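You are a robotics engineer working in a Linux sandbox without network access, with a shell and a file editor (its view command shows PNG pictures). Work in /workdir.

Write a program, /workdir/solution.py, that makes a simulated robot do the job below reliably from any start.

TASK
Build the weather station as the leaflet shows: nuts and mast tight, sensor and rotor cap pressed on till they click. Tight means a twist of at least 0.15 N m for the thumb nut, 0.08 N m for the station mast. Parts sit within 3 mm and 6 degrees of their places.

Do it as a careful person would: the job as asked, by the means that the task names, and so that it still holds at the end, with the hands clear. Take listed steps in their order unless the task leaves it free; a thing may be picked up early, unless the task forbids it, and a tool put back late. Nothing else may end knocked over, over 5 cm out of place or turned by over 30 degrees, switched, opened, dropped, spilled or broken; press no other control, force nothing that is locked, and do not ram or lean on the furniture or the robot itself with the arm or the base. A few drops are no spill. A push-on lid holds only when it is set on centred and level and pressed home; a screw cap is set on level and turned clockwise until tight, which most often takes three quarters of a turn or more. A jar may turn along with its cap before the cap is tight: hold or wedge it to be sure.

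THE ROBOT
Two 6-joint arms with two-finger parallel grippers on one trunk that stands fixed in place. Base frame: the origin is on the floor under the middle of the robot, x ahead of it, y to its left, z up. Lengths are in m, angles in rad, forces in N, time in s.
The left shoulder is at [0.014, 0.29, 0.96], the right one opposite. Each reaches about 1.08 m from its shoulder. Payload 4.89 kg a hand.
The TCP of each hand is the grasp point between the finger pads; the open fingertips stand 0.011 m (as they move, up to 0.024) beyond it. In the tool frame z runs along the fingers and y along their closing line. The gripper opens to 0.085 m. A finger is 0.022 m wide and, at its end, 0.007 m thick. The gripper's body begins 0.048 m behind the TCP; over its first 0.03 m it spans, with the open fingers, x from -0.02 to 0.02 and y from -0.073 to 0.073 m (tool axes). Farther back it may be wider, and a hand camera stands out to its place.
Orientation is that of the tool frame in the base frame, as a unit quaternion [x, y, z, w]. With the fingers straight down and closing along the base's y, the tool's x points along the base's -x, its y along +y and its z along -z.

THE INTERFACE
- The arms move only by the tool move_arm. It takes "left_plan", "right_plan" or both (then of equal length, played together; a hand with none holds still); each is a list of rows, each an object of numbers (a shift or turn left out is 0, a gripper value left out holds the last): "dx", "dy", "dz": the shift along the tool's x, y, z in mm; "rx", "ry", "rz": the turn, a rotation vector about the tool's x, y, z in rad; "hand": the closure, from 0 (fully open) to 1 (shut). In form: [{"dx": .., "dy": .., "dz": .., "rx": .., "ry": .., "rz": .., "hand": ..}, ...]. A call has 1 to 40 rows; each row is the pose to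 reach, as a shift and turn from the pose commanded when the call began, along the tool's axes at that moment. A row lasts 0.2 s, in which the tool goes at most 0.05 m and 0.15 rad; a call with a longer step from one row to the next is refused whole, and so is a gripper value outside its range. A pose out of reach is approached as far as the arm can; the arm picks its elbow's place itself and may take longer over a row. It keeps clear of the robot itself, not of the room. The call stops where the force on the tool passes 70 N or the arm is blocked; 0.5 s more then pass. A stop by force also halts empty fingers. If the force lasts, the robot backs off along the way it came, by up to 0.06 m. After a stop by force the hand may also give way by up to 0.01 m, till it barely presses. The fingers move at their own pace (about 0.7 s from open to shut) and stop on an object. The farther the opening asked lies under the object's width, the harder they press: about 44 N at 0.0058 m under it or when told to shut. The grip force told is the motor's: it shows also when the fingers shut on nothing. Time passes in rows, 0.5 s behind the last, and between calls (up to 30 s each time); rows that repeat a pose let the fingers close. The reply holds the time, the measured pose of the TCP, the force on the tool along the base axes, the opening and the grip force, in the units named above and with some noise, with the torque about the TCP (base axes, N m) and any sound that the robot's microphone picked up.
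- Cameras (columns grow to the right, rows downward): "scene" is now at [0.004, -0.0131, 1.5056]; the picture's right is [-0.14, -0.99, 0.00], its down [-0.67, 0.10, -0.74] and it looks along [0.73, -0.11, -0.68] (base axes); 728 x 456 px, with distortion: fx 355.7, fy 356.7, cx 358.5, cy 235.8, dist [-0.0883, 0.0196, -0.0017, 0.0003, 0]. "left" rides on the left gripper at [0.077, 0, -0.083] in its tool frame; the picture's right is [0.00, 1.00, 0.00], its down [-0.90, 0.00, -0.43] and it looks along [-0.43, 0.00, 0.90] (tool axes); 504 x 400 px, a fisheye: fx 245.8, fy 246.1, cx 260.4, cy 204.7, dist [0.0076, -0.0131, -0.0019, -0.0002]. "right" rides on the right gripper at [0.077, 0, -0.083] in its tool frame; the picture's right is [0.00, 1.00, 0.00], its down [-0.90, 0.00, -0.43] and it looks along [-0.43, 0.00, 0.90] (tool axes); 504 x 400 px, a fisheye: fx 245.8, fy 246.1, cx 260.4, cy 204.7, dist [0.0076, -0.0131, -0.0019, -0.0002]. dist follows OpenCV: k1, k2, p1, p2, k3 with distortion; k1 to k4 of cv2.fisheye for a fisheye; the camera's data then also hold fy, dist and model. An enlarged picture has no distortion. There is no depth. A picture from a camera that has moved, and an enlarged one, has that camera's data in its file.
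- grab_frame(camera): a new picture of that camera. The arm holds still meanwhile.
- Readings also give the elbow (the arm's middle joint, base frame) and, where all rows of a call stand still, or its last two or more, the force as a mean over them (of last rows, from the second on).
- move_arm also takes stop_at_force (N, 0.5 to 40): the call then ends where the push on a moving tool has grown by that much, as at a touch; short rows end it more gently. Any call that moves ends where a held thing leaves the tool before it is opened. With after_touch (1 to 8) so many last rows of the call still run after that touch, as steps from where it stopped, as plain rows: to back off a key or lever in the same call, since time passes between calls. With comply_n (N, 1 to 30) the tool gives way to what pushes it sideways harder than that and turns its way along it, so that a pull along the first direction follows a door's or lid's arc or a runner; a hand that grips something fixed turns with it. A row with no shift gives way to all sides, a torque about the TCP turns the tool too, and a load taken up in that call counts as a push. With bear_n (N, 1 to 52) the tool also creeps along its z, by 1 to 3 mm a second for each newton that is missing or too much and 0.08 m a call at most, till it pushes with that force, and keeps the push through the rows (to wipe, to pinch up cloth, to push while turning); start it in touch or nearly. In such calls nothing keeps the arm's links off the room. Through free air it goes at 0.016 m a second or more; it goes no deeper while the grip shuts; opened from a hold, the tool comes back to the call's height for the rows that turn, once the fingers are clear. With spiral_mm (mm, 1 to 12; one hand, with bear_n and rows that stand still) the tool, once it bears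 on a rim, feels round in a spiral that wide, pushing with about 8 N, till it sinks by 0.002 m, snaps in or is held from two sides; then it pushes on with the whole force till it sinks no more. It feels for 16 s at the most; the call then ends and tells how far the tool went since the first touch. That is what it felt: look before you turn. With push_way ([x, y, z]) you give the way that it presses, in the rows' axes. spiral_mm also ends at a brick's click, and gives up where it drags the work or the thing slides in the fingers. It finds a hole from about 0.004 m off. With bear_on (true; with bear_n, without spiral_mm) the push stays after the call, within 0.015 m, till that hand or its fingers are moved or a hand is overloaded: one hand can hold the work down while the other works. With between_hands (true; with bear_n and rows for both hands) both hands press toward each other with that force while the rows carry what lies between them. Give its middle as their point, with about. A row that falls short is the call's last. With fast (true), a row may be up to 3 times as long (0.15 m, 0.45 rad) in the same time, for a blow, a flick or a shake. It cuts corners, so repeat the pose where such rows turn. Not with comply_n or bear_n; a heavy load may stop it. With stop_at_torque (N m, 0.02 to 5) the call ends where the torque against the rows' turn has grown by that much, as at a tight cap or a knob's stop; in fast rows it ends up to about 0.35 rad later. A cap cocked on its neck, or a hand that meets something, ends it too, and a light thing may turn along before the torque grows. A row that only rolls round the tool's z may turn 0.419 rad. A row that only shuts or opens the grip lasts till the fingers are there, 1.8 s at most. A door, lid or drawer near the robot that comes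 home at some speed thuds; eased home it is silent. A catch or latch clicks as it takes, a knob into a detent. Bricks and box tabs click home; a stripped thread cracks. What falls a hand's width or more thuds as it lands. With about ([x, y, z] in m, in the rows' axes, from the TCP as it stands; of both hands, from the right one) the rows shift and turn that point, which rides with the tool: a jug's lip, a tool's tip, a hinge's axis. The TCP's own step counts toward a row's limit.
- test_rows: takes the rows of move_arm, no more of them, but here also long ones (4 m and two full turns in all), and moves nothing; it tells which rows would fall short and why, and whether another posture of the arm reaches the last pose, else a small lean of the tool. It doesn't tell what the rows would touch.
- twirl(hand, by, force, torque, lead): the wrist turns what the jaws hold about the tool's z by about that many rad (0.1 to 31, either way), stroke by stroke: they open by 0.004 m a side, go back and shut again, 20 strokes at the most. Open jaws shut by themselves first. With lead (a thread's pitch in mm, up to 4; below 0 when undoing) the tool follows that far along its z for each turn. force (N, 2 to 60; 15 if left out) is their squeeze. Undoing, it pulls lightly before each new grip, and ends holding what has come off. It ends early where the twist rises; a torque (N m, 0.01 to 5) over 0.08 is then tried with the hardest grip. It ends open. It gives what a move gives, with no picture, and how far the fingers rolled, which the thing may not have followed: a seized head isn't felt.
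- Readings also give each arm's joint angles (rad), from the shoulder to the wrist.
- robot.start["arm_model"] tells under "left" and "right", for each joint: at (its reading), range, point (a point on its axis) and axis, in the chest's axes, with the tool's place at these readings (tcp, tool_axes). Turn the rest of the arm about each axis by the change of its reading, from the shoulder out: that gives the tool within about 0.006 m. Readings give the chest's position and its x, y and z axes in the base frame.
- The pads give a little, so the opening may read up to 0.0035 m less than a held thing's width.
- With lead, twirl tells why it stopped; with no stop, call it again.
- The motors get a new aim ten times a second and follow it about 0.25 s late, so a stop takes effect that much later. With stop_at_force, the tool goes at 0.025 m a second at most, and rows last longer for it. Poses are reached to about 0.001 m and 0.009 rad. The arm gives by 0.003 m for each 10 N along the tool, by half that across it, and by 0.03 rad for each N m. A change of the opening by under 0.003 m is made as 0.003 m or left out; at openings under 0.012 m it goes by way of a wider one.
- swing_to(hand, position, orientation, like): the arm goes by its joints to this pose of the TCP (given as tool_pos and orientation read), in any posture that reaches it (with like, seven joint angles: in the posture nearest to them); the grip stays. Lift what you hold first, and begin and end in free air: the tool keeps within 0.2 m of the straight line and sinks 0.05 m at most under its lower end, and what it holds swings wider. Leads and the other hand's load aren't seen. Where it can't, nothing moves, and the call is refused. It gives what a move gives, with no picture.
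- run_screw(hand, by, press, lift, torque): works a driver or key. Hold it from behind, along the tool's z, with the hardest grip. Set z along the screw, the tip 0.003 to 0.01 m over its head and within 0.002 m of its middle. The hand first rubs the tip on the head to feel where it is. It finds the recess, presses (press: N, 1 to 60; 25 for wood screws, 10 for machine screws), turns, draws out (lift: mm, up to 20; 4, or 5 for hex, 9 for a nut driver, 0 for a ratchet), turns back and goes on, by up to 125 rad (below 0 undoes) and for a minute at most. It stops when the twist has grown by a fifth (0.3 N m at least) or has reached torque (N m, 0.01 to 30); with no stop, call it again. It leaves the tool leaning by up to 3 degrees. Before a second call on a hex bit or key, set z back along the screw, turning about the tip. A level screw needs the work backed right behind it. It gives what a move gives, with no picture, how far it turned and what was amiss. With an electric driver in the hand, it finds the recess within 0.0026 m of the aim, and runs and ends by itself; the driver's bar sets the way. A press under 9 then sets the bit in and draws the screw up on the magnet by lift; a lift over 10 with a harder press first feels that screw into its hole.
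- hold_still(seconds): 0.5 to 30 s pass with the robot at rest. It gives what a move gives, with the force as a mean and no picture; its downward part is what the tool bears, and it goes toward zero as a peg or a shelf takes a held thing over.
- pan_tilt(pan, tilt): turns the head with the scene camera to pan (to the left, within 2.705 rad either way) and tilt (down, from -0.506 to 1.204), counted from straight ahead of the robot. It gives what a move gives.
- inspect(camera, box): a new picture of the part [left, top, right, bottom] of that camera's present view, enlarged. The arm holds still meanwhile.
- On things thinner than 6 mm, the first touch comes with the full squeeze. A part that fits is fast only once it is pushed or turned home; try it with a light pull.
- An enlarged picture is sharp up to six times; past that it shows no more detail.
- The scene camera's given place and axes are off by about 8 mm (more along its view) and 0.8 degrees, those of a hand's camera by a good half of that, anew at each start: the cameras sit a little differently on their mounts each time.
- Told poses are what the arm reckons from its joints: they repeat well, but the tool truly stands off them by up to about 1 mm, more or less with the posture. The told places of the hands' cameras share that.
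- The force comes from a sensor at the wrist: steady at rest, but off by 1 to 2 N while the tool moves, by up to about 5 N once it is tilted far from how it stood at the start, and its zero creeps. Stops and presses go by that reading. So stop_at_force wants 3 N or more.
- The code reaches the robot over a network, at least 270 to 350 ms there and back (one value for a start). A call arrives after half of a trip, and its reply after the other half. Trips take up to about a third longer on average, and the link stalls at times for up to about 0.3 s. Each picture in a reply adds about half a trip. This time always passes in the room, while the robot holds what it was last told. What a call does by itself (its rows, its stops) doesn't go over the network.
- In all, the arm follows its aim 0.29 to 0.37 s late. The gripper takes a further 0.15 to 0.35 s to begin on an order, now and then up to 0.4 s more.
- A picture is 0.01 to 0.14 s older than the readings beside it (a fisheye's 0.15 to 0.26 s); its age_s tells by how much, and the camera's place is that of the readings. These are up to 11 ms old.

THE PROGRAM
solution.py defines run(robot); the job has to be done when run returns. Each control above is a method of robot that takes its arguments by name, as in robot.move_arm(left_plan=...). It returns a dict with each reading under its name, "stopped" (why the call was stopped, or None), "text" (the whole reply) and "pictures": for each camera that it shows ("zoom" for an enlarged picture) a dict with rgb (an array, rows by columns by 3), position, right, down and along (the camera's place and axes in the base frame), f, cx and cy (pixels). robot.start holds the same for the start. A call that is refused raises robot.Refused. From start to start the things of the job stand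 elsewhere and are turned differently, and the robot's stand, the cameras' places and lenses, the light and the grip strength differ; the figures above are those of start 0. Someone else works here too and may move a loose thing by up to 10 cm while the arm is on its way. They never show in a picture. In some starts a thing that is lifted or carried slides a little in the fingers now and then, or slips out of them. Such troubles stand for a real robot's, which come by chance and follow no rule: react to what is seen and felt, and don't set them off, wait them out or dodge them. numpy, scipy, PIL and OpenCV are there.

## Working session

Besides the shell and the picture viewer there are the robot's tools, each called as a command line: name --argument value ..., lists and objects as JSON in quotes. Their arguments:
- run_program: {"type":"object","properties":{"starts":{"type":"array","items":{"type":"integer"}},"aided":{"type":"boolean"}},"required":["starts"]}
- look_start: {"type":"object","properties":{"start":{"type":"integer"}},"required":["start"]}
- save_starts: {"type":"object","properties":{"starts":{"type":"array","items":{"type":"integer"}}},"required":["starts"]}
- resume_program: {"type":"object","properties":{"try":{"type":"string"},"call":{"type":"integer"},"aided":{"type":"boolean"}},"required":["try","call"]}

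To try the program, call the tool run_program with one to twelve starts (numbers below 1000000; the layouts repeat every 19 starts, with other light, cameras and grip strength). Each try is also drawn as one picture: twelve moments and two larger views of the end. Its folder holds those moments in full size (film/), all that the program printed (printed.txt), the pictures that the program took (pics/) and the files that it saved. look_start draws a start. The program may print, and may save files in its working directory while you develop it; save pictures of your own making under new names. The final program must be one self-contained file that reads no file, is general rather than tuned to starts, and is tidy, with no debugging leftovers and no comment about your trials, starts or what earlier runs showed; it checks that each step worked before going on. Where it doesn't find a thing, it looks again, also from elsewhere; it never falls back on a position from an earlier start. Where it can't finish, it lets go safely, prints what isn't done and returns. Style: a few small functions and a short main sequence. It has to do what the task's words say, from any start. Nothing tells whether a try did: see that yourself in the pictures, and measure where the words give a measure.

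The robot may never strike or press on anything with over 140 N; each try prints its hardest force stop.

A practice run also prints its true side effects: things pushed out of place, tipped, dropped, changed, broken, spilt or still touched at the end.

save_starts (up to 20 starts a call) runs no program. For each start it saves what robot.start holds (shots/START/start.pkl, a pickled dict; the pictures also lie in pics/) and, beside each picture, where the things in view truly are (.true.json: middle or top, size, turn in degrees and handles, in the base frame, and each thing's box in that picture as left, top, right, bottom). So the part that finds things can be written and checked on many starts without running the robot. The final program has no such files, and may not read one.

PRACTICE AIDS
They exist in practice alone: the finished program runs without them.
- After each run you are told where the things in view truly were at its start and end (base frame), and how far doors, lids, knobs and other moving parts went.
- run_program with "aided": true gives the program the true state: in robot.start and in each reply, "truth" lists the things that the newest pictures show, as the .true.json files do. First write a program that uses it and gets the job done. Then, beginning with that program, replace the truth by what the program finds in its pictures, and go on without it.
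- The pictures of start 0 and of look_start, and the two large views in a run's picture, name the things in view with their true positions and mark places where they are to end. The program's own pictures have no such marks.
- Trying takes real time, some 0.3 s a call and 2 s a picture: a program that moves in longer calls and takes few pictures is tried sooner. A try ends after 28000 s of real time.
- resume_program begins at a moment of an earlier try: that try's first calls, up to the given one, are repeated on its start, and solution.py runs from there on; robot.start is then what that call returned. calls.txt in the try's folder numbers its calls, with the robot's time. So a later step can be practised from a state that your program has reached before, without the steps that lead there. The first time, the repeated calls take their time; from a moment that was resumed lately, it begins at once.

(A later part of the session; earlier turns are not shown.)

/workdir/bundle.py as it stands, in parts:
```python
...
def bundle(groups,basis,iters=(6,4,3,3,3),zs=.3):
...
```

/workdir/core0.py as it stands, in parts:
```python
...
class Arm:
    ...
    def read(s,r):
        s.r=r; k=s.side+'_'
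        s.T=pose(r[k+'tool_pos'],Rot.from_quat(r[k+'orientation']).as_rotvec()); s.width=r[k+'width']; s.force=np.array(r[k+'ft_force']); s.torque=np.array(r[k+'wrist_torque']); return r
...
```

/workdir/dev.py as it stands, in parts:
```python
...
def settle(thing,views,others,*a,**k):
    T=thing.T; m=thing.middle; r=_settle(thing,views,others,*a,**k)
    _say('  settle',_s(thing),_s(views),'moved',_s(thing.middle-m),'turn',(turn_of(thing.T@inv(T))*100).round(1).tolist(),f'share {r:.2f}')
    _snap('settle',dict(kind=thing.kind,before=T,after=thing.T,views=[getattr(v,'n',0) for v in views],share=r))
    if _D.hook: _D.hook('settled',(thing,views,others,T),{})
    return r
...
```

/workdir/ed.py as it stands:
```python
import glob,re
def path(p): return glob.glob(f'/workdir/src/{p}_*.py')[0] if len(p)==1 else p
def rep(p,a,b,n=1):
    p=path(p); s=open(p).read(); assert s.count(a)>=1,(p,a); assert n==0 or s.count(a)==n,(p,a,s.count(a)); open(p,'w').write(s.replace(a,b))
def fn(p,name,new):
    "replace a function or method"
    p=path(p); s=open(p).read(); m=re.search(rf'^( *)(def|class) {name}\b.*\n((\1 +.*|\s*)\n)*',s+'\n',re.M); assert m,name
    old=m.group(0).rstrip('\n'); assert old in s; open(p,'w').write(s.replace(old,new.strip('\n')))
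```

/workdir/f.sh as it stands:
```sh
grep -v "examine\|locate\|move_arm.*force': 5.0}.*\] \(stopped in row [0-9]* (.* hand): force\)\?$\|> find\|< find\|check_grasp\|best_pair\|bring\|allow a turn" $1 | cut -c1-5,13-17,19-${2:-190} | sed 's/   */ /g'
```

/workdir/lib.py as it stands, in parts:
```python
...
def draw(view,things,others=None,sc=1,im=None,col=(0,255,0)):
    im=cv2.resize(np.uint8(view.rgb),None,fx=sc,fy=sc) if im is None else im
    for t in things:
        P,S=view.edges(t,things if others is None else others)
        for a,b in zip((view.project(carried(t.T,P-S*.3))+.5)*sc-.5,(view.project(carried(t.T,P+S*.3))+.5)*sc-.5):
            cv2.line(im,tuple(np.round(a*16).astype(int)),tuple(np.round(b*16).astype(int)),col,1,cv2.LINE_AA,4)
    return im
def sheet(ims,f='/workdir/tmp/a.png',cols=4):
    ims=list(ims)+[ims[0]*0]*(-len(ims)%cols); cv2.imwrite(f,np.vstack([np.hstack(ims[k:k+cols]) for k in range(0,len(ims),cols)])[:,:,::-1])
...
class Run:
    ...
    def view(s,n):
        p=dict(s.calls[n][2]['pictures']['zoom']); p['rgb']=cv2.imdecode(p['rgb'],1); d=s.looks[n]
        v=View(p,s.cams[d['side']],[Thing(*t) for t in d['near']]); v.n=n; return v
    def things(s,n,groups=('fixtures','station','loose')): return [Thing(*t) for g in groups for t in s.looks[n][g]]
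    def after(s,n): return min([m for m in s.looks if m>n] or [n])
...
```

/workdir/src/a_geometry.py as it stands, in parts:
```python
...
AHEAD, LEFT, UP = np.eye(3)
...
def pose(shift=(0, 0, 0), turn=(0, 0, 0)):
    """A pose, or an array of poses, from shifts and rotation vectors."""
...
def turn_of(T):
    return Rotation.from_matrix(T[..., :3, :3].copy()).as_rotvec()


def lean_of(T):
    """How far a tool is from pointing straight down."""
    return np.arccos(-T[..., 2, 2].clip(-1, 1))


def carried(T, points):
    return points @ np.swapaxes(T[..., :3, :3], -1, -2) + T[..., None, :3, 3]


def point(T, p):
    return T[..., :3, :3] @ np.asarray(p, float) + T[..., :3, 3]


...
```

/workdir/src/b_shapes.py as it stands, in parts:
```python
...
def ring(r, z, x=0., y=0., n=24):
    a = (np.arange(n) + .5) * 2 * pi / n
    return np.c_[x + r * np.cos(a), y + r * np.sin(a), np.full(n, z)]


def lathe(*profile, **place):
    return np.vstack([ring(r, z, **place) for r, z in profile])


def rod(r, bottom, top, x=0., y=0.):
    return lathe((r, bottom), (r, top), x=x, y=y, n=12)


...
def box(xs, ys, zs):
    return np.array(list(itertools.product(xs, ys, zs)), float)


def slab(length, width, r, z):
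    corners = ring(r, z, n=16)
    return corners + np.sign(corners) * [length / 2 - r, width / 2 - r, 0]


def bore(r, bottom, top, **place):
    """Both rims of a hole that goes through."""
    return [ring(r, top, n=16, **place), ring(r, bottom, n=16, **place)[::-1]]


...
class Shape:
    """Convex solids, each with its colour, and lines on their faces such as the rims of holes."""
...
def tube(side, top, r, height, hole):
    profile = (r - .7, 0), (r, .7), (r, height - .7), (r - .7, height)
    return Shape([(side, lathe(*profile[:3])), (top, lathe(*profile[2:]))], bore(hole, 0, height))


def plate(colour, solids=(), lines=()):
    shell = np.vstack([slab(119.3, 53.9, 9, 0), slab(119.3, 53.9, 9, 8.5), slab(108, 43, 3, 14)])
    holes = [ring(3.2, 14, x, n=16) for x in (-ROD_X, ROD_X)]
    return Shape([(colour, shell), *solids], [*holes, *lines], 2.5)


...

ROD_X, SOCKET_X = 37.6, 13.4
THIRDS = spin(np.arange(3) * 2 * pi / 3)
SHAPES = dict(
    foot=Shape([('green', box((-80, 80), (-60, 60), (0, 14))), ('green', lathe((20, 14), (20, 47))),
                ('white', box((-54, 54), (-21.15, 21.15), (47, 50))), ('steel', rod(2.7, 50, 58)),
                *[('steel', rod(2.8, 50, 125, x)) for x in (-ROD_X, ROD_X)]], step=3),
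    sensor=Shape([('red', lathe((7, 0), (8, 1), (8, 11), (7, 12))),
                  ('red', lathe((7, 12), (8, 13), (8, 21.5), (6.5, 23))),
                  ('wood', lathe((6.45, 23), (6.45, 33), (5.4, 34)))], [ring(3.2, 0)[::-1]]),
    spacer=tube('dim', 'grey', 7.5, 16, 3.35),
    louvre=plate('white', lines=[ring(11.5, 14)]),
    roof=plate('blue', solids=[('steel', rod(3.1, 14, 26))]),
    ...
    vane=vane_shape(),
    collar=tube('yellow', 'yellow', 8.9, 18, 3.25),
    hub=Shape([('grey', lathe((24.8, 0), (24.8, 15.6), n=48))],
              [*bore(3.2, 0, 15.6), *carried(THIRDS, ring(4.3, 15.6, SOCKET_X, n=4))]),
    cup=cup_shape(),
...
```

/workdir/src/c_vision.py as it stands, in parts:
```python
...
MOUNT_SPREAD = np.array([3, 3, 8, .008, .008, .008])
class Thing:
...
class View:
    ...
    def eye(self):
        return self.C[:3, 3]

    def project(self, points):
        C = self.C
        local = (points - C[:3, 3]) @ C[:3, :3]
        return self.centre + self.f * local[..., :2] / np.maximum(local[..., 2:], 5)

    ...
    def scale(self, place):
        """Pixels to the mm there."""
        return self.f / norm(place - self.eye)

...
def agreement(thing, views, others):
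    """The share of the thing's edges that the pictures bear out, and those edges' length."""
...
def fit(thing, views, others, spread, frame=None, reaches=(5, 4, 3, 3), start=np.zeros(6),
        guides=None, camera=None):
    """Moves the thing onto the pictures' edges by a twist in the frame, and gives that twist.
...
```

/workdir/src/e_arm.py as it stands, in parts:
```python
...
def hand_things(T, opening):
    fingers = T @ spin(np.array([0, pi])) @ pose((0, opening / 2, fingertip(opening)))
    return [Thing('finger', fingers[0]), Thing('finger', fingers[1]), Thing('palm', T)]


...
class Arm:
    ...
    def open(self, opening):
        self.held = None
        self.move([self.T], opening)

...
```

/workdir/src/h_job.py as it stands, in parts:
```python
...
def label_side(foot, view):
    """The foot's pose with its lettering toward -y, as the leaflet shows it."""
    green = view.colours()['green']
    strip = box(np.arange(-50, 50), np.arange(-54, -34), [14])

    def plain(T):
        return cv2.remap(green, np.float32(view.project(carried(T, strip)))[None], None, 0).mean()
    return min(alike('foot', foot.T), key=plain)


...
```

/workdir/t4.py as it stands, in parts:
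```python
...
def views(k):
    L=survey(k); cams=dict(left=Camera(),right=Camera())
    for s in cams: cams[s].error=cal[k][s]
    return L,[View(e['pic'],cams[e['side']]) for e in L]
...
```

View /workdir/tmp/a.png

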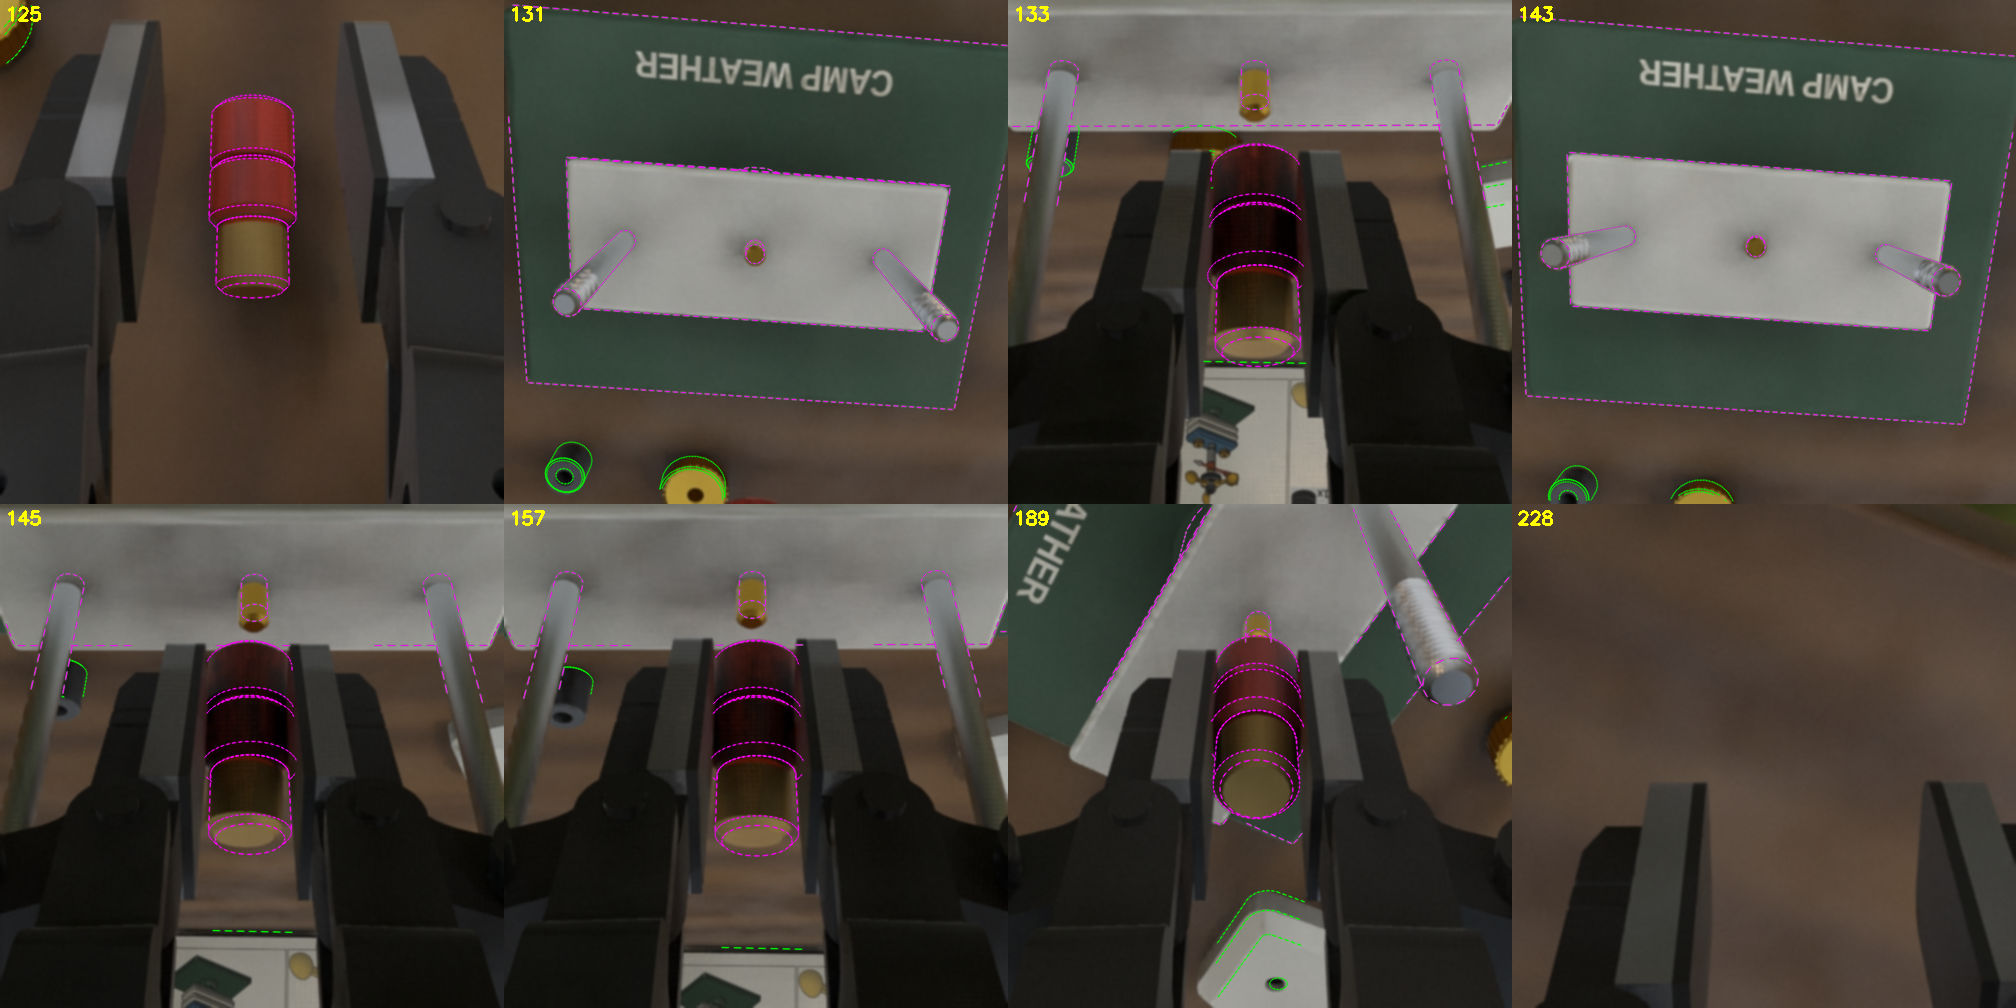

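```bash
cd /workdir && python3 - <<'E'
from ed import *
rep('b',"slab(119.3, 53.9, 9, 0), slab(119.3, 53.9, 9, 8.5), slab(108, 43, 3, 14)","slab(120.3, 54.4, 9, 0), slab(120.3, 54.4, 9, 8.3), slab(109, 43.1, 3, 14)")
rep('b',"ROD_X, SOCKET_X = 37.6, 13.4","ROD_X, SOCKET_X = 38, 13.5")
rep('b',"box((-80, 80), (-60, 60), (0, 14))), ('green', lathe((20, 14), (20, 47)))","box((-80.3, 80.3), (-60.3, 60.3), (0, 12))), ('green', lathe((20, 12), (20, 46)))")
rep('b',"box((-54, 54), (-21.15, 21.15), (47, 50))), ('steel', rod(2.7, 50, 58))","box((-54, 54), (-21.1, 21.1), (46.5, 49.3))), ('steel', rod(2.8, 50, 58.3))")
rep('b',"ring(11.5, 14)","ring(11.7, 14)")
rep('b',"lathe((24.8, 0), (24.8, 15.6), n=48)","lathe((25, 0), (25, 15.7), n=48)")
rep('b',"[*bore(3.2, 0, 15.6), *carried(THIRDS, ring(4.3, 15.6, SOCKET_X, n=4))]","[*bore(3.2, 0, 15.7), *carried(THIRDS, ring(4.3, 15.7, SOCKET_X, n=4))]")
rep('b',"tube('yellow', 'yellow', 8.9, 18, 3.25)","tube('yellow', 'yellow', 9, 18, 3.25)")
rep('f',"53.9","54"); rep('f',"49.6","50"); rep('f',"17.8","18",2)
rep('h',"np.arange(-54, -34), [14])","np.arange(-54, -34), [12])")
E
cat >> lib.py <<'E'
def recal(R):
    ns=sorted(R.looks); log=open(R.dir+'/log.txt').read().split('\n')
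    for c in [int(l.split()[0]) for l in log if '> calibrate' in l]:
        vs=[n for n in ns if n>c][:6]; th=R.things(R.after(vs[-1])); views=[R.view(n) for n in vs]
        t=min([t for t in th if t.kind in('foot','louvre','roof')],key=lambda t:sum(norm(v.project(t.middle)-v.size/2) for v in views))
        fit(t,views,th,(8,8,3,.03,.03,.08),reaches=(6,6,4,3,3,3),camera=views[0].camera)
        print(t.kind,t.T[:3,3].round(1),views[0].camera.error[:3,3].round(1),turn_of(views[0].camera.error).round(4))
E
cat > tmp/s.py <<'E'
exec(open('/workdir/bundle.py').read().split('if __name__')[0])
def basis(kind,P):
    x,y,z=P.T; o=0*x; V=lambda m,a=o,b=o,c=o:np.c_[a,b,c]*m[:,None]; r=np.hypot(x,y)+1e-9; l=1+o
    levels=dict(sensor=[0,1,11,12,13,21.5,23,33,34],spacer=[0,.7,15.3,16],mast=[0,50.5,51.5,120,121]).get(kind)
    if not levels: return {}
    B={}; big=r>3.5
    for k,h in enumerate(levels):
        w=np.interp(z,levels,np.eye(len(levels))[k])
        if k: B[f'{kind[:2]}{k}z']=V(w,c=l)
        B[f'{kind[:2]}{k}r']=V(w*big,x/r,y/r)
    B[kind[:2]+'hole']=V(~big,x/r,y/r)
    return B
groups=[]
for s in (76,80,91):
    R=Run(s); recal(R)
    for n,d in R.settles:
        if d['kind'] in('sensor','spacer','foot','mast') and len(d['views'])>1 and d['share']>.5 and d['after'][2,3]<752:
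            t=Thing(d['kind'],d['after']); th=[o for o in R.things(d['views'][-1]) if norm(o.T[:3,3]-t.T[:3,3])>9 and not(o.kind==t.kind=='foot')]; vs=[R.view(m) for m in d['views']]
            fit(t,vs,th,(2,2,3,.001,.001,.03),reaches=(8,6,4,3,3)); t.z0=t.T[2,3]
            if t.kind!='foot': groups.append((t,vs,th))
            print(t.kind[:2],round(t.T[2,3]-740,1),end=' ')
    print()
MOUNT_SPREAD*=1e-4
bundle(groups,basis,zs=.3)
E
python3 tmp/s.py
```

```text
louvre [716.3 -93.9 740.8] [ 2.9  2.1 -0.5] [ 0.005  -0.0028  0.0103]
louvre [787.2  75.9 741.9] [ 6.1  3.3 -0.8] [-0.003  -0.0077  0.0078]
ma 8.2 ma 8.2 fo -0.2 fo -0.3 fo -0.3 fo -0.5 se 10.8 se 9.9 fo -1.2 sp 1.6 sp 1.5 fo -0.5 sp 2.5 fo 0.1 fo -0.8 fo -0.6 fo -0.8 fo -0.5 fo -0.2 fo -0.2 fo -0.2 fo -0.9 fo -0.6 fo -1.0 fo -0.5 fo -1.5 fo -0.9 fo -0.7 fo -0.3 fo -0.1 fo -0.8 fo -0.8 fo 0.1 fo -1.3 fo -1.4 fo -0.9 
louvre [748.7 -16.2 740.1] [-6.1  3.2 -3.8] [-0.005   0.0009  0.0045]
louvre [749.2 -16.2 742. ] [-0.5 12.4 -0.6] [ 0.007   0.0069 -0.007 ]
ma 6.7 ma 6.6 fo -0.8 fo -0.5 fo -0.4 fo -1.0 se 8.0 se 9.3 se 6.9 se 8.1 fo -1.1 fo -0.4 fo -0.7 se 0.2 se 1.8 fo -1.1 sp 0.2 sp 0.4 fo -0.6 sp 1.0 sp 1.1 fo -1.0 fo -1.2 fo -1.2 fo 2.4 fo 1.8 fo 1.4 fo 0.8 fo 1.3 fo 0.9 fo 1.6 fo 0.3 fo 0.7 fo 1.6 fo 1.3 fo 1.3 fo 2.1 fo 1.9 fo 1.9 fo 0.7 
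louvre [ 649.1 -134.3  739.5] [-3.8  5.1 -0.4] [-0.0007  0.0036 -0.0016]
louvre [654.3  58.3 740.5] [-2.4  2.6 -7.1] [-0.0012  0.0061  0.0099]
ma 7.2 ma 7.4 fo -1.5 fo -0.9 fo -1.0 fo -1.6 se 8.9 se 8.6 fo -3.0 fo -3.2 sp 0.8 sp -0.1 fo -1.3 sp 0.7 fo -1.0 fo -1.9 sp 0.4 sp -0.1 fo -1.7 sp 0.9 sp 0.9 sp 0.7 fo 0.3 fo -0.0 sp 0.9 sp 0.4 fo -0.8 
reach 6 med mm 0.224
reach 4 med mm 0.203
reach 3 med mm 0.192
reach 3 med mm 0.188
reach 3 med mm 0.184
ma0r:0.27±0.11 ma1r:-0.45±0.04 ma1z:-0.67±0.21 ma2r:-0.25±0.06 ma2z:1.13±0.25 ma3r:0.00±1.00 ma3z:0.45±0.22 ma4r:0.00±1.00 ma4z:-0.54±0.23 mahole:0.22±0.04 se0r:0.19±0.08 se1r:0.03±0.03 se1z:-0.23±0.05 se2r:0.11±0.03 se2z:-0.36±0.05 se3r:-0.43±0.07 se3z:-0.18±0.04 se4r:0.05±0.03 se4z:-0.37±0.05 se5r:0.03±0.03 se5z:-0.63±0.06 se6r:-0.01±0.03 se6z:-0.49±0.05 se7r:0.05±0.03 se7z:-0.22±0.05 se8r:-0.35±0.05 se8z:0.08±0.05 sehole:0.45±0.15 sp0r:0.00±1.00 sp1r:0.02±0.02 sp1z:-0.14±0.11 sp2r:0.03±0.01 sp2z:-0.10±0.09 sp3r:0.07±0.01 sp3z:0.06±0.09 sphole:0.02±0.01
```

```bash
cd /workdir && cat > tmp/s.py <<'E'
exec(open('/workdir/lib.py').read())
ims=[]
for s in (76,80,91):
    R=Run(s); print(s); last=None
    for n,d in R.settles:
        L=R.looks.get(n)
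        if L and L['grasp'] is not None and len(d['views'])==1 and L['near'][-1][0]==d['kind'] and norm(L['near'][-1][1]-d['before'])<1e-6:
            T=L['T']; m=SHAPES[d['kind']].middle; sh=(point(d['after'],m)-point(d['before'],m))@T[:3,:3]; tu=turn_of(d['after']@inv(d['before']))@T[:3,:3]
            if norm(sh)>.8 or norm(tu)>.02: print(' ',n,d['kind'],sh.round(1),(tu*100).round(1),round(d['share'],2),'lean',lean_of(T).round(2),'w',round(L['width'],1))
E
python3 tmp/s.py; grep -h "Trying" runs/020_start91/printed.txt
```

```text
76
  79 louvre [-0.1  0.3  0.8] [ 0.  -0.2  0.1] 0.79 lean 0.01 w 54.0
  119 sensor [-0.2  0.  -1.5] [ 0.  -1.4 -0.1] 0.56 lean 0.52 w 16.1
  141 spacer [-0.1  0.4  1.4] [ 0.  -0.2  0.1] 0.75 lean 0.01 w 14.4
  163 spacer [-0.1  1.4  1. ] [-0.1  0.   0.1] 0.77 lean 0.01 w 14.9
  185 louvre [0.7 0.4 0.6] [ 0.4 -0.7 -0.4] 0.76 lean 0.01 w 54.0
  239 louvre [-0.1  0.8  1.8] [ 0.  -0.4  0.3] 0.77 lean 0.0 w 54.0
  264 louvre [-0.2  0.7  1.3] [ 0.  -0.1  0.3] 0.76 lean 0.27 w 54.0
  276 louvre [ 0.1 -0.  -1. ] [0.1 1.8 0.5] 0.78 lean 0.26 w 54.0
  318 louvre [0.2 0.4 2. ] [ 0.  -0.5  0.1] 0.75 lean 0.0 w 54.0
  330 louvre [ 0.2 -0.2 -1. ] [-0.1  1.6 -0.2] 0.77 lean 0.01 w 54.0
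  352 louvre [ 0.2  0.5 -0.6] [-0.  -0.9  0.9] 0.85 lean 0.02 w 54.0
  372 louvre [0.  0.6 2.1] [ 0.  -0.6  0.1] 0.75 lean 0.01 w 54.0
  384 louvre [-0.1 -0.1 -0.9] [ 0.  -0.3 -0.2] 0.78 lean 0.01 w 54.0
  406 louvre [-0.4  0.7 -0.8] [-0.  -0.1 -0.2] 0.8 lean 0.01 w 54.0
  426 louvre [0.3 0.5 1.9] [ 0.  -0.5 -0.1] 0.74 lean 0.01 w 54.0
  450 louvre [-0.1 -0.1 -1.1] [-0.   0.1 -0.2] 0.74 lean 0.02 w 54.0
  460 louvre [ 0.1  0.5 -0.5] [-0.   2.3 -0.1] 0.82 lean 0.01 w 54.0
  480 louvre [0.8 0.3 3.3] [ 0.1 -0.4  0.3] 0.77 lean 0.0 w 54.0
  492 louvre [-0.9 -0.  -0.8] [-0.2  0.6 -0.2] 0.76 lean 0.01 w 54.0
  504 louvre [ 0.  -0.3 -1.3] [-0.   2.2  0.5] 0.75 lean 0.01 w 54.0
  514 louvre [ 0.   0.7 -0.4] [-0.1 -0.7  0.2] 0.85 lean 0.03 w 54.0
  534 louvre [0.2 0.6 1.8] [ 0.1 -0.5 -0.1] 0.74 lean 0.01 w 54.0
80
  77 louvre [-1.2 -0.   1.5] [-0.  -0.5 -0.3] 0.79 lean 0.01 w 54.0
  94 foot [0.3 0.2 1.9] [ 0.1 -0.9 -0. ] 0.6 lean 0.13 w 42.0
  115 sensor [-0.1 -1.3  1.6] [ 0.   0.4 -0.5] 0.63 lean 0.01 w 15.5
  133 sensor [ 1.  -0.1 -4.4] [  0.3 -12.2  -0.8] 0.66 lean 0.52 w 15.5
  145 sensor [-0.1 -0.5 -0.7] [-0.  -3.5  0.7] 0.58 lean 0.4 w 15.5
  157 sensor [ 0.   0.  -1.5] [ 0.  -0.3 -0.5] 0.64 lean 0.37 w 15.5
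  167 sensor [-0.1 -1.1 -1.8] [-0.  -2.2  0.8] 0.57 lean 0.36 w 15.5
  189 sensor [ 0.  -0.1  1.3] [ 0.  -1.2 -0.1] 0.71 lean 0.0 w 15.5
  214 spacer [-0.1 -0.2  1.3] [ 0.   0.7 -0.3] 0.78 lean 0.01 w 14.8
  266 louvre [0.1 0.2 1.4] [ 0.  -0.3 -0. ] 0.75 lean 0.0 w 54.0
  302 louvre [0.2 0.2 0.8] [-0.  -0.1  0.1] 0.73 lean 0.01 w 54.0
  326 louvre [-0.1  0.3 -0.9] [ 0.1 -0.4 -0.2] 0.69 lean 0.0 w 54.0
  358 louvre [0.3 0.  0.9] [ 0.  -0.2  0.4] 0.68 lean 0.01 w 54.0
  414 louvre [0.1 0.7 0.7] [-0. -0. -0.] 0.73 lean 0.01 w 54.0
  448 louvre [-0.1 -0.7 -0.8] [ 0.1 -0.2 -0. ] 0.81 lean 0.0 w 54.0
  470 louvre [0.1 0.8 0.8] [ 0.  -0.3  0. ] 0.75 lean 0.0 w 54.0
  504 louvre [ 0.1 -0.7 -0.5] [ 0.1 -1.5 -0.1] 0.75 lean 0.01 w 54.0
  526 louvre [0.4 0.1 1. ] [ 0.  -0.2  0.3] 0.67 lean 0.01 w 54.0
  560 louvre [-0.1 -0.7 -0.6] [ 0.1  1.2 -0.3] 0.76 lean 0.01 w 54.0
  582 louvre [ 0.2 -0.3  1. ] [-0.  -0.3 -0.5] 0.74 lean 0.01 w 54.0
  638 louvre [0.2 0.5 1.1] [-0.  -0.3  0.1] 0.7 lean 0.01 w 54.0
  672 louvre [-0.2 -1.1 -0.1] [ 0.  -0.8  0.3] 0.78 lean 0.02 w 54.0
91
  77 louvre [-0.7 -0.7  2.2] [ 0.  -0.3 -0.2] 0.87 lean 0.01 w 54.0
  93 foot [ 0.2 -0.3  2.1] [-0.1 -1.2 -0.6] 0.66 lean 0.0 w 41.8
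  116 sensor [-0.1 -0.5 -1.1] [0.  0.  0.5] 0.53 lean 0.78 w 15.8
  128 sensor [-0.   0.   1.8] [ 0.1 -1.  -1.2] 0.54 lean 0.78 w 15.5
  156 spacer [-1.2 -1.2  1.8] [0.3 0.1 0.3] 0.82 lean 0.01 w 14.8
  180 spacer [-0.1 -0.6  0.8] [ 0.1  0.5 -0.1] 0.81 lean 0.01 w 14.8
  199 louvre [ 0.3 -0.4  2.2] [-0.1 -0.2 -0.4] 0.79 lean 0.26 w 54.0
  220 spacer [-1.1 -0.4  1.6] [0.1 0.1 0.5] 0.8 lean 0.25 w 14.0
  258 spacer [-1.3 -0.3  2.4] [ 0.2 -0.1 -0.6] 0.77 lean 0.25 w 14.8
  555 louvre [-0.3  0.6  1.1] [0.  0.  0.1] 0.72 lean 0.0 w 54.0
  580 spacer [-0.  -0.8  0.9] [-0.   0.7  0.4] 0.69 lean 0.25 w 14.4
Trying again: the spacer slipped out.
Trying again: the louvre was not between the fingers.
```

```bash
cd /workdir && ./f.sh runs/020_start91/log.txt 190 | awk '$1>=110 && $1<=290' | grep -v "discover\|forget\|settle\|> take\|> lower\|< lower" | cut -c1-170 | head -70
```

```text
 110 22.9 = touch left [663.4,171.0,27.9 lean0.79] -> 0.78
 118 23.4 = touch left [668.5,-134.3,70.2 lean0.78] -> 14.04
 119 23.4 [move_arm left {'bear_n': 9, 'spiral_mm': 3}] z=75.9 w=15.8 F=[0.6, 1.4, 1.2] the left tool went since the first touch: [-0.0027, 0.0005, -0.0081] | stopped in 
 120 23.4 = touch left [665.5,-134.0,70.2 lean0.80] -> 5.75
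 121 23.4 [move_arm left {'bear_n': 9, 'spiral_mm': 3}] z=75.3 w=15.5 F=[12.4, -7.4, 7.8] the left tool went since the first touch: [-0.0017, 0.0013, -0.0005]
 122 23.4 = touch left [663.4,-132.8,70.2 lean0.83] -> 5.24
 123 23.4 [move_arm left {'bear_n': 9, 'spiral_mm': 3}] z=75.0 w=15.5 F=[1.2, 1.9, 0.7] the left tool went since the first touch: [-0.001, -0.0002, -0.0002] | stopped in 
 130 24.0 = touch left [664.6,-132.2,71.5 lean0.78] -> 11.66
 131 24.0 [move_arm left {'bear_n': 9, 'spiral_mm': 3}] z=75.9 w=15.5 F=[1.1, 1.3, 1.2] the left tool went since the first touch: [-0.0012, 0.0001, -0.007] | stopped in r
 132 24.0 = touch left [662.7,-132.4,71.5 lean0.80] -> 4.45
 135 24.2 = is_seated left sensor(682.2,-133.6,47.7 up1.00) -> True
 135 24.2> press_home sensor(682.3,-133.5,50.7 up1.00)
 137 24.2 = touch left [682.4,-133.5,104.1 lean0.00] -> 4.88
 138 24.2 [move_arm left {'bear_n': 15}] z=108.7 w=0.0 F=[-0.8, 0.4, 14.3] 
 139 24.2 [move_arm left {'bear_n': 30}] z=107.4 w=0.0 F=[-6.5, 5.5, 29.5] heard: snap
 140 24.3> mount spacer#2
 150 27.0 = touch right [736.3,-11.7,25.2 lean0.00] -> 0.27
 158 27.6 = touch right [682.0,-95.5,82.3 lean0.01] -> 0.46
 161 27.7 = is_seated right spacer(683.4,-96.1,45.9 up1.00) -> True
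 161 27.7> mount spacer#3
 174 30.3 = touch right [843.4,5.2,26.0 lean0.00] -> 0.44
 182 30.8 = touch right [681.7,-171.1,82.8 lean0.00] -> 0.32
 185 30.9 = is_seated right spacer(682.4,-172.1,46.3 up1.00) -> True
 185 30.9> mount louvre#4
 193 32.6 = touch right [983.7,-599.6,23.6 lean0.26] -> 0.39
 201 33.1 = touch right [681.5,-130.0,74.1 lean0.26] -> 45.95
 202 33.2 [move_arm right {'bear_n': 9, 'spiral_mm': 3}] z=78.1 w=54.0 F=[1.1, 1.8, 0.7] the right tool went since the first touch: [-0.0002, -0.0014, 0.0] | stopped in r
 203 33.2 = touch right [681.8,-131.4,74.1 lean0.26] -> 4.05
 206 33.3 = is_seated right louvre(682.7,-133.7,50.7 up1.00) -> True
 206 33.3> mount spacer#5
 214 35.7 = touch right [925.1,-37.8,28.8 lean0.26] -> 0.44
 222 36.3 = touch right [676.7,-96.4,103.1 lean0.25] -> 0.45
 225 36.4 = is_seated right spacer(683.2,-95.6,65.2 up1.00) -> True
 225 36.4> mount spacer#6
 236 38.2 = touch right [646.9,268.8,24.8 lean0.00] -> 0.96
 239 38.3 [move_arm right {}] z=176.2 w=0.0 F=[0.5, 0.3, 0.1] heard: thud | stopped in row 9 (right hand): the held thing left the tool; the commanded pose is now the mea
 239 38.3! mount Mishap('the spacer slipped out')
 241 38.6> mount spacer#6
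 252 40.4 = touch left [973.0,177.0,29.8 lean0.26] -> 0.43
 260 40.9 = touch left [676.2,-173.7,105.1 lean0.25] -> 25.61
 261 40.9 [move_arm left {'bear_n': 9, 'spiral_mm': 3}] z=98.5 w=14.8 F=[1.6, -0.5, 0.2] the left tool went since the first touch: [0.0007, 0.0012, 0.0] | stopped in row 
 262 40.9 = touch left [678.3,-172.5,105.1 lean0.25] -> 0.44
 265 41.1 = is_seated left spacer(684.3,-170.1,67.0 up1.00) -> True
 265 41.1> mount louvre#7
```

```bash
cd /workdir && python3 - <<'E'
from ed import *
rep('b',"""lathe((7, 0), (8, 1), (8, 11), (7, 12))),
                  ('red', lathe((7, 12), (8, 13), (8, 21.5), (6.5, 23))),
                  ('wood', lathe((6.45, 23), (6.45, 33), (5.4, 34)))]""","""lathe((7.1, 0), (8, .9), (8, 10.8), (6.6, 12))),
                  ('red', lathe((6.6, 12), (8, 12.8), (8, 21), (6.5, 22.6))),
                  ('wood', lathe((6.5, 22.6), (6.5, 32.8), (5.1, 34)))]""")
E
cat > tmp/s.py <<'E'
exec(open('/workdir/lib.py').read())
def toolT(R,n,side):
    r=R.calls[n][2]; return pose(1000*np.array(r[side+'_tool_pos']),Rotation.from_quat(r[side+'_orientation']).as_rotvec())
ims=[]
for s,table,grip,top,hov in ((76,None,None,117,119),(80,(121,123,125),128,131,133),(91,None,None,114,116)):
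    R=Run(s); recal(R); side=R.looks[hov]['side']
    n,d=[(n,d) for n,d in R.settles if d['kind']=='sensor' and n<top][-1]; t=Thing('sensor',d['after']); vs=[R.view(m) for m in d['views']]
    grip=next(k for k in range(n+2,top) if R.calls[k][0]=='move_arm' and R.calls[k][1][side+'_plan'][0].get('hand')==1)
    fit(t,vs,[],(2,2,3,.001,.001,.03),reaches=(8,6,4,3,3)); Tg=toolT(R,grip,side); G=inv(t.T)@Tg; print('table',t.T[:3,3].round(1),'in tool',point(inv(G),t.shape.middle).round(1))
    T=R.looks[hov]['T']; v=R.view(hov); part=v.near[-1]
    foot=R.things(hov,['station'])[0]; foot.T[2,3]=740; fit(foot,[R.view(top),v],[],(1.5,1.5,1,.001,.001,.01),reaches=(10,8,6,4,3,3)); print('foot',foot.T[:3,3].round(1))
    def show(tag):
        print(tag,'bottom-pin',(part.T[:3,3]-foot.T[:3,3]).round(1),'axis',part.T[:3,2].round(3),'share',round(agreement(part,[v],[])[0],2),'tool for seat',(T[:3,3]-part.T[:3,3]+foot.T[:3,3]+[0,0,50-740]).round(1))
        ims.append(draw(v,[foot,part],[],sc=1))
    part.T=T@inv(G); show('prior ')
    fit(part,[v],[],(.15,.5,2.5,.004,.015,.02),T@pose(15*UP),reaches=(8,6,4,3,3)); show('narrow')
    part.T=T@inv(G); fit(part,[v],[],(.7,.5,1,.004,.05,.02),T@pose(15*UP),reaches=(8,6,4,3,3)); show('mid   ')
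    part.T=T@inv(G); settle(part,[v],[],(2,.5,3,.01,.15,.03),frame=T@pose(15*UP)); show('wide  ')
    for k in range(hov+2,hov+6):
        if R.calls[k][0]=='move_arm': print('   ',k,(toolT(R,k,side)[:3,3]-[0,0,740]).round(1),R.calls[k][2][side+'_ft_force'])
sheet([cv2.resize(i[:400,100:404],(456,600)) for i in ims],cols=4)
E
python3 tmp/s.py
```

```text
louvre [716.3 -93.9 740.8] [ 2.9  2.1 -0.5] [ 0.005  -0.0028  0.0103]
louvre [787.2  75.9 741.9] [ 6.1  3.3 -0.8] [-0.003  -0.0077  0.0078]
table [945.  195.4 749.8] in tool [-6.1  0.1 20. ]
foot [702.1 -91.7 741.5]
prior  bottom-pin [-1.8  1.  66.5] axis [ 0.004 -0.011  1.   ] share 0.2 tool for seat [687.7 -87.2  82.9]
narrow bottom-pin [-2.1  1.5 67.3] axis [ 0.004 -0.013  1.   ] share 0.35 tool for seat [688.  -87.7  82.1]
mid    bottom-pin [-1.5  1.2 66.9] axis [ 0.024 -0.021  1.   ] share 0.38 tool for seat [687.4 -87.4  82.5]
wide   bottom-pin [ 0.1 -0.1 68.9] axis [-0.014  0.01   1.   ] share 0.66 tool for seat [685.8 -86.1  80.5]
    121 [686.7 -87.6  90.1] [-1.6, 0.1, 1.6]
    122 [685.2 -86.3  80.7] [0.1, -1.2, 1.7]
    123 [685.2 -86.3  80.7] [0.3, -1.1, 1.4]
    124 [685.2 -86.3  80.7] [0.3, -0.8, 0.4]
louvre [748.7 -16.2 740.1] [-6.1  3.2 -3.8] [-0.005   0.0009  0.0045]
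louvre [749.2 -16.2 742. ] [-0.5 12.4 -0.6] [ 0.007   0.0069 -0.007 ]
table [872.2 327.4 748.1] in tool [-7.3  0.7 19.8]
foot [730.8 -76.4 741.5]
prior  bottom-pin [-0.   0.5 65.8] axis [-0.001  0.003  1.   ] share 0.29 tool for seat [714.4 -76.   82. ]
narrow bottom-pin [-0.2  0.7 66.4] axis [-0.009  0.004  1.   ] share 0.42 tool for seat [714.6 -76.2  81.4]
mid    bottom-pin [ 0.2  0.6 66.4] axis [-0.019  0.005  1.   ] share 0.43 tool for seat [714.2 -76.1  81.4]
wide   bottom-pin [ 1.3  0.2 68.9] axis [-0.029 -0.013  1.   ] share 0.72 tool for seat [713.1 -75.7  78.9]
    135 [718.6 -76.4  90.2] [-0.3, 0.6, 0.4]
    136 [715.8 -75.6  83.2] [-0.2, 0.7, 1.1]
    137 [715.7 -75.6  83.1] [0.2, 0.7, -0.2]
    138 [713.  -75.3  82.3] [0.7, 0.3, 0.2]
louvre [ 649.1 -134.3  739.5] [-3.8  5.1 -0.4] [-0.0007  0.0036 -0.0016]
louvre [654.3  58.3 740.5] [-2.4  2.6 -7.1] [-0.0012  0.0061  0.0099]
table [637.4 169.9 748.8] in tool [-6.9  0.1 19.1]
foot [ 685.4 -135.   739.8]
prior  bottom-pin [-0.4  0.7 67.5] axis [0.002 0.001 1.   ] share 0.31 tool for seat [ 667.  -134.7   75.5]
narrow bottom-pin [-1.   0.4 68.1] axis [-0.002  0.005  1.   ] share 0.5 tool for seat [ 667.6 -134.4   74.9]
mid    bottom-pin [-2.3  0.5 68.3] axis [-0.01   0.002  1.   ] share 0.55 tool for seat [ 668.9 -134.5   74.7]
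wide   bottom-pin [ 2.8 -0.1 68.3] axis [-0.049  0.003  0.999] share 0.61 tool for seat [ 663.8 -133.9   74.7]
    118 [ 668.4 -134.3   84.2] [0.6, 0.3, 0.7]
    119 [ 665.5 -134.    75.9] [0.6, 1.4, 1.2]
    120 [ 665.2 -134.2   75.9] [0.3, 0.9, 0.8]
    121 [ 663.4 -132.8   75.3] [12.4, -7.4, 7.8]
```

View /workdir/tmp/a.png

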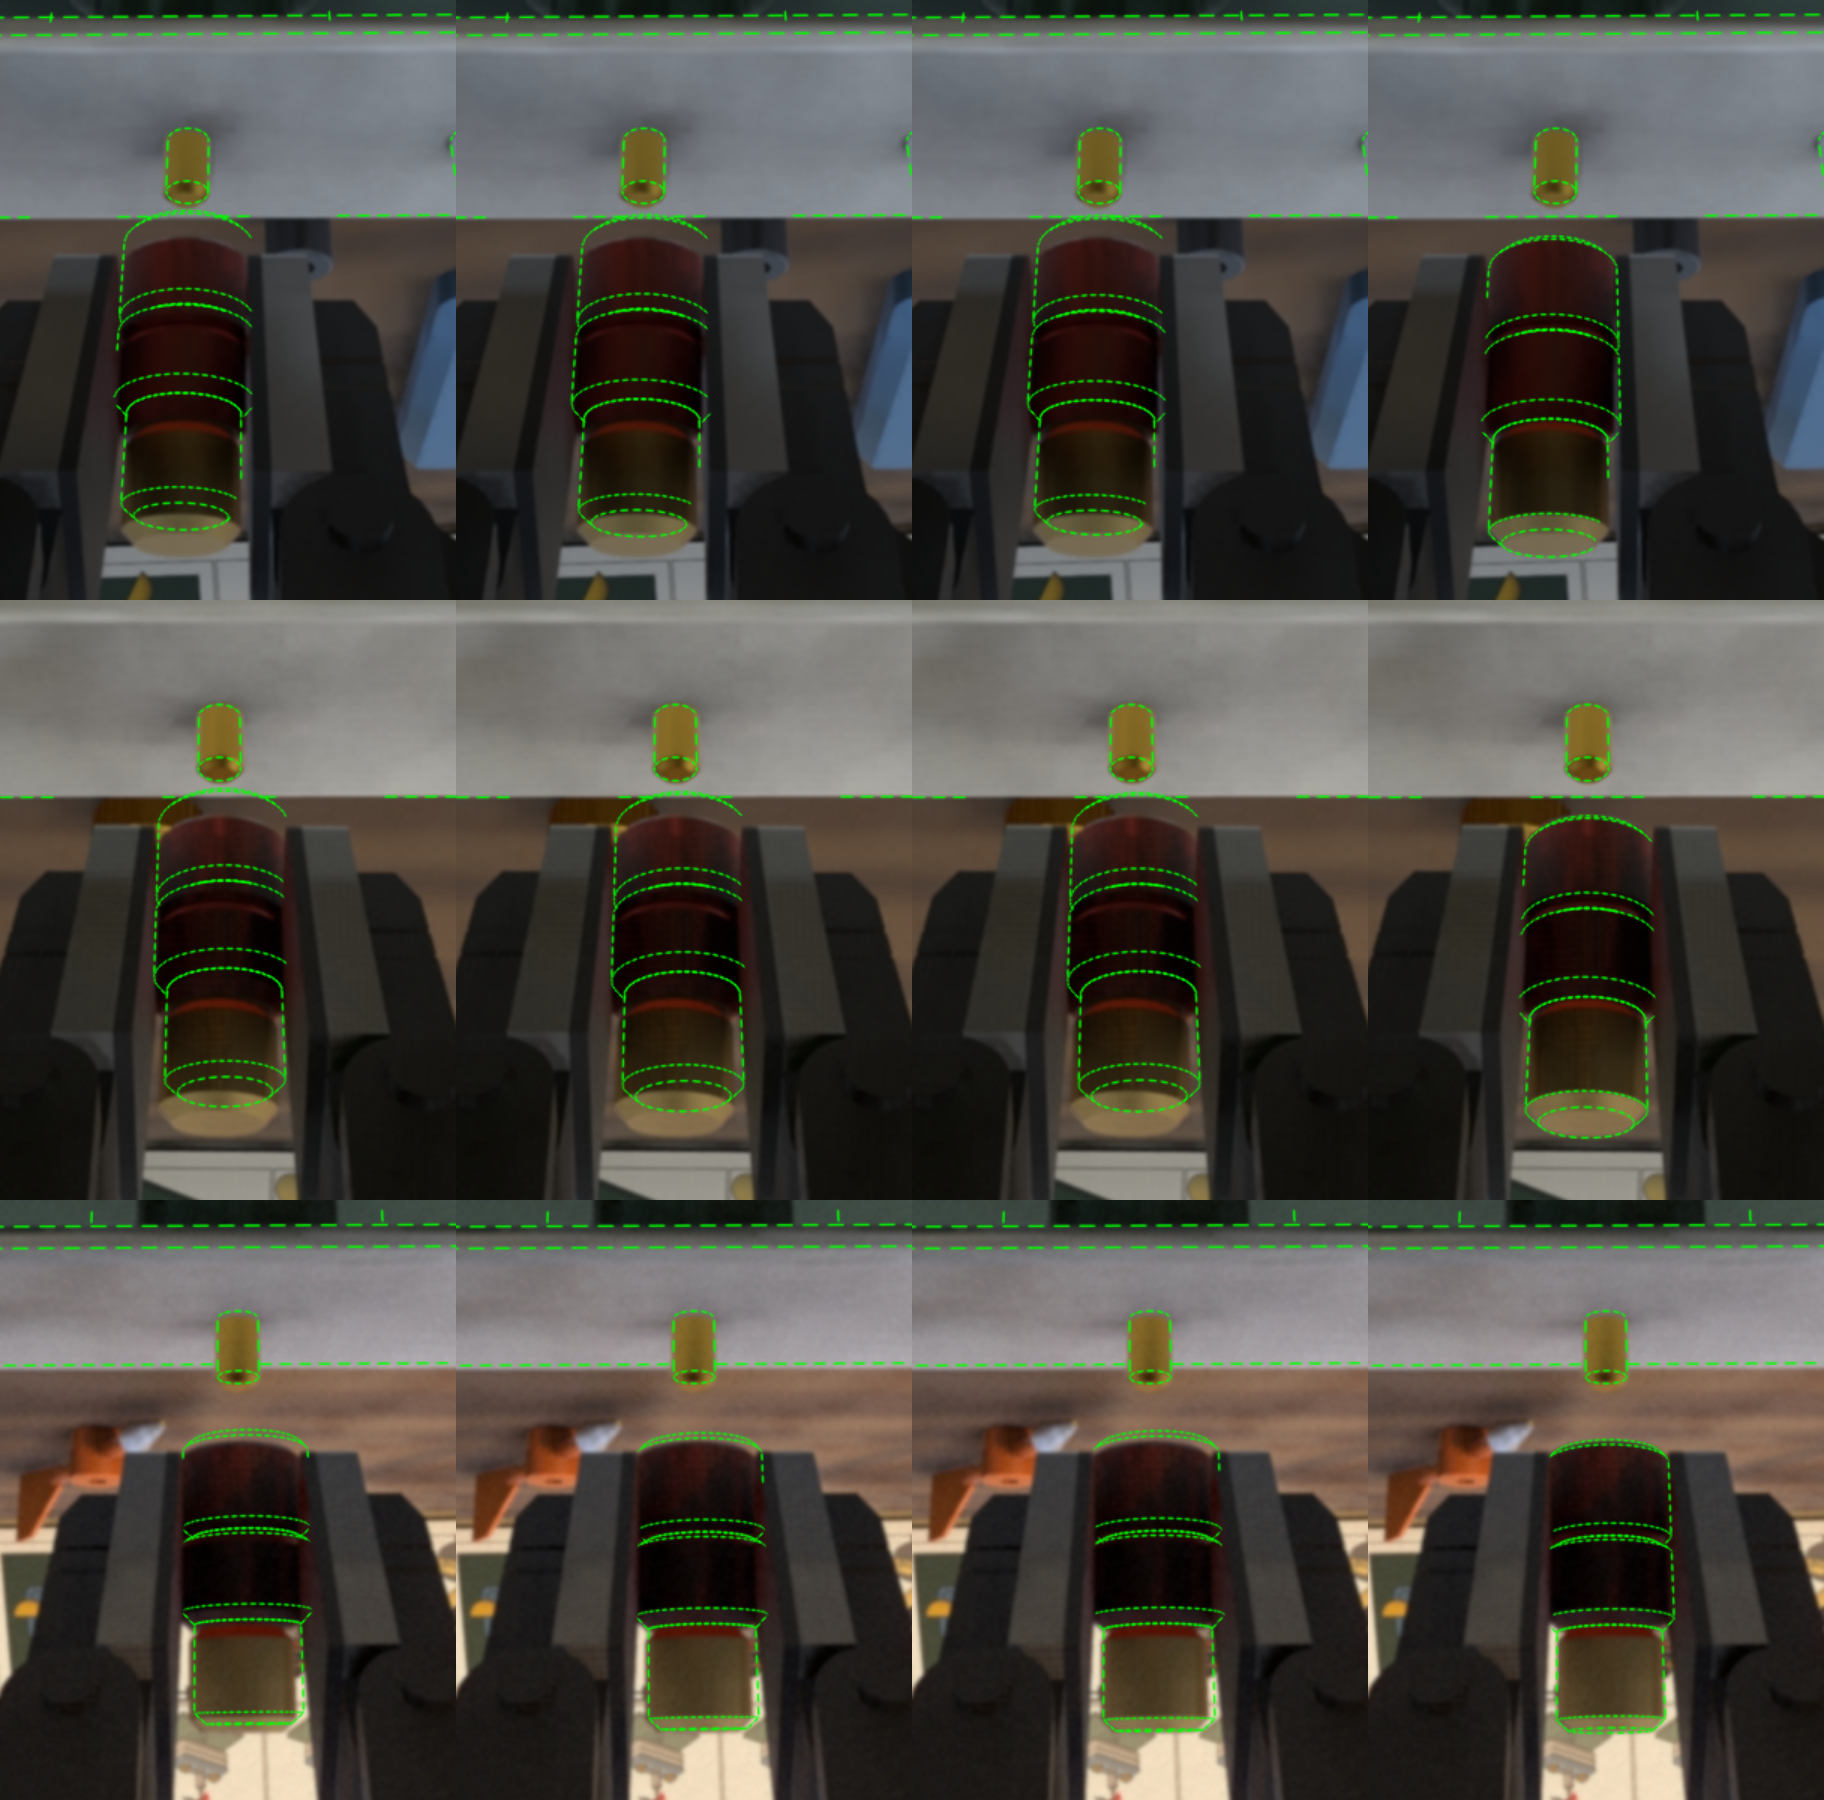

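```bash
cd /workdir && cat > tmp/s.py <<'E'
exec(open('/workdir/lib.py').read())
SHAPES['pad']=Shape([('grey',box((-11,11),(0,7),(-37.5,0)))],step=1)
ims=[]
for s in (76,80,91):
    R=Run(s); recal(R)
    for side in ('left','right'):
        n=next(n for n,L in R.looks.items() if L['side']==side and 12<L['width']<30 and L['grasp'] is None and R.view(n).f>500 and n>100)
        v=R.view(n); L=R.looks[n]; pads=[Thing('pad',t.T) for t in hand_things(L['T'],L['width'])[:2]]; v.near=[]
        v.rgb=255*(v.rgb/255)**.6
        c=v.project(point(L['T'],(0,0,12))); im=draw(v,pads,[],sc=2); M=np.float32([[1,0,330-2*c[0]],[0,1,250-2*c[1]]]); ims.append(cv2.warpAffine(im,M,(660,600))); print(n,L['width'],v.scale(pads[0].middle).round(1))
sheet(ims,cols=3)
E
python3 tmp/s.py
```

```text
louvre [716.3 -93.9 740.8] [ 2.9  2.1 -0.5] [ 0.005  -0.0028  0.0103]
louvre [787.2  75.9 741.9] [ 6.1  3.3 -0.8] [-0.003  -0.0077  0.0078]
111 25.6 7.1
133 25.2 9.2
louvre [748.7 -16.2 740.1] [-6.1  3.2 -3.8] [-0.005   0.0009  0.0045]
louvre [749.2 -16.2 742. ] [-0.5 12.4 -0.6] [ 0.007   0.0069 -0.007 ]
109 26.0 7.5
206 25.6 8.9
louvre [ 649.1 -134.3  739.5] [-3.8  5.1 -0.4] [-0.0007  0.0036 -0.0016]
louvre [654.3  58.3 740.5] [-2.4  2.6 -7.1] [-0.0012  0.0061  0.0099]
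108 25.6 7.0
148 25.2 9.2
```

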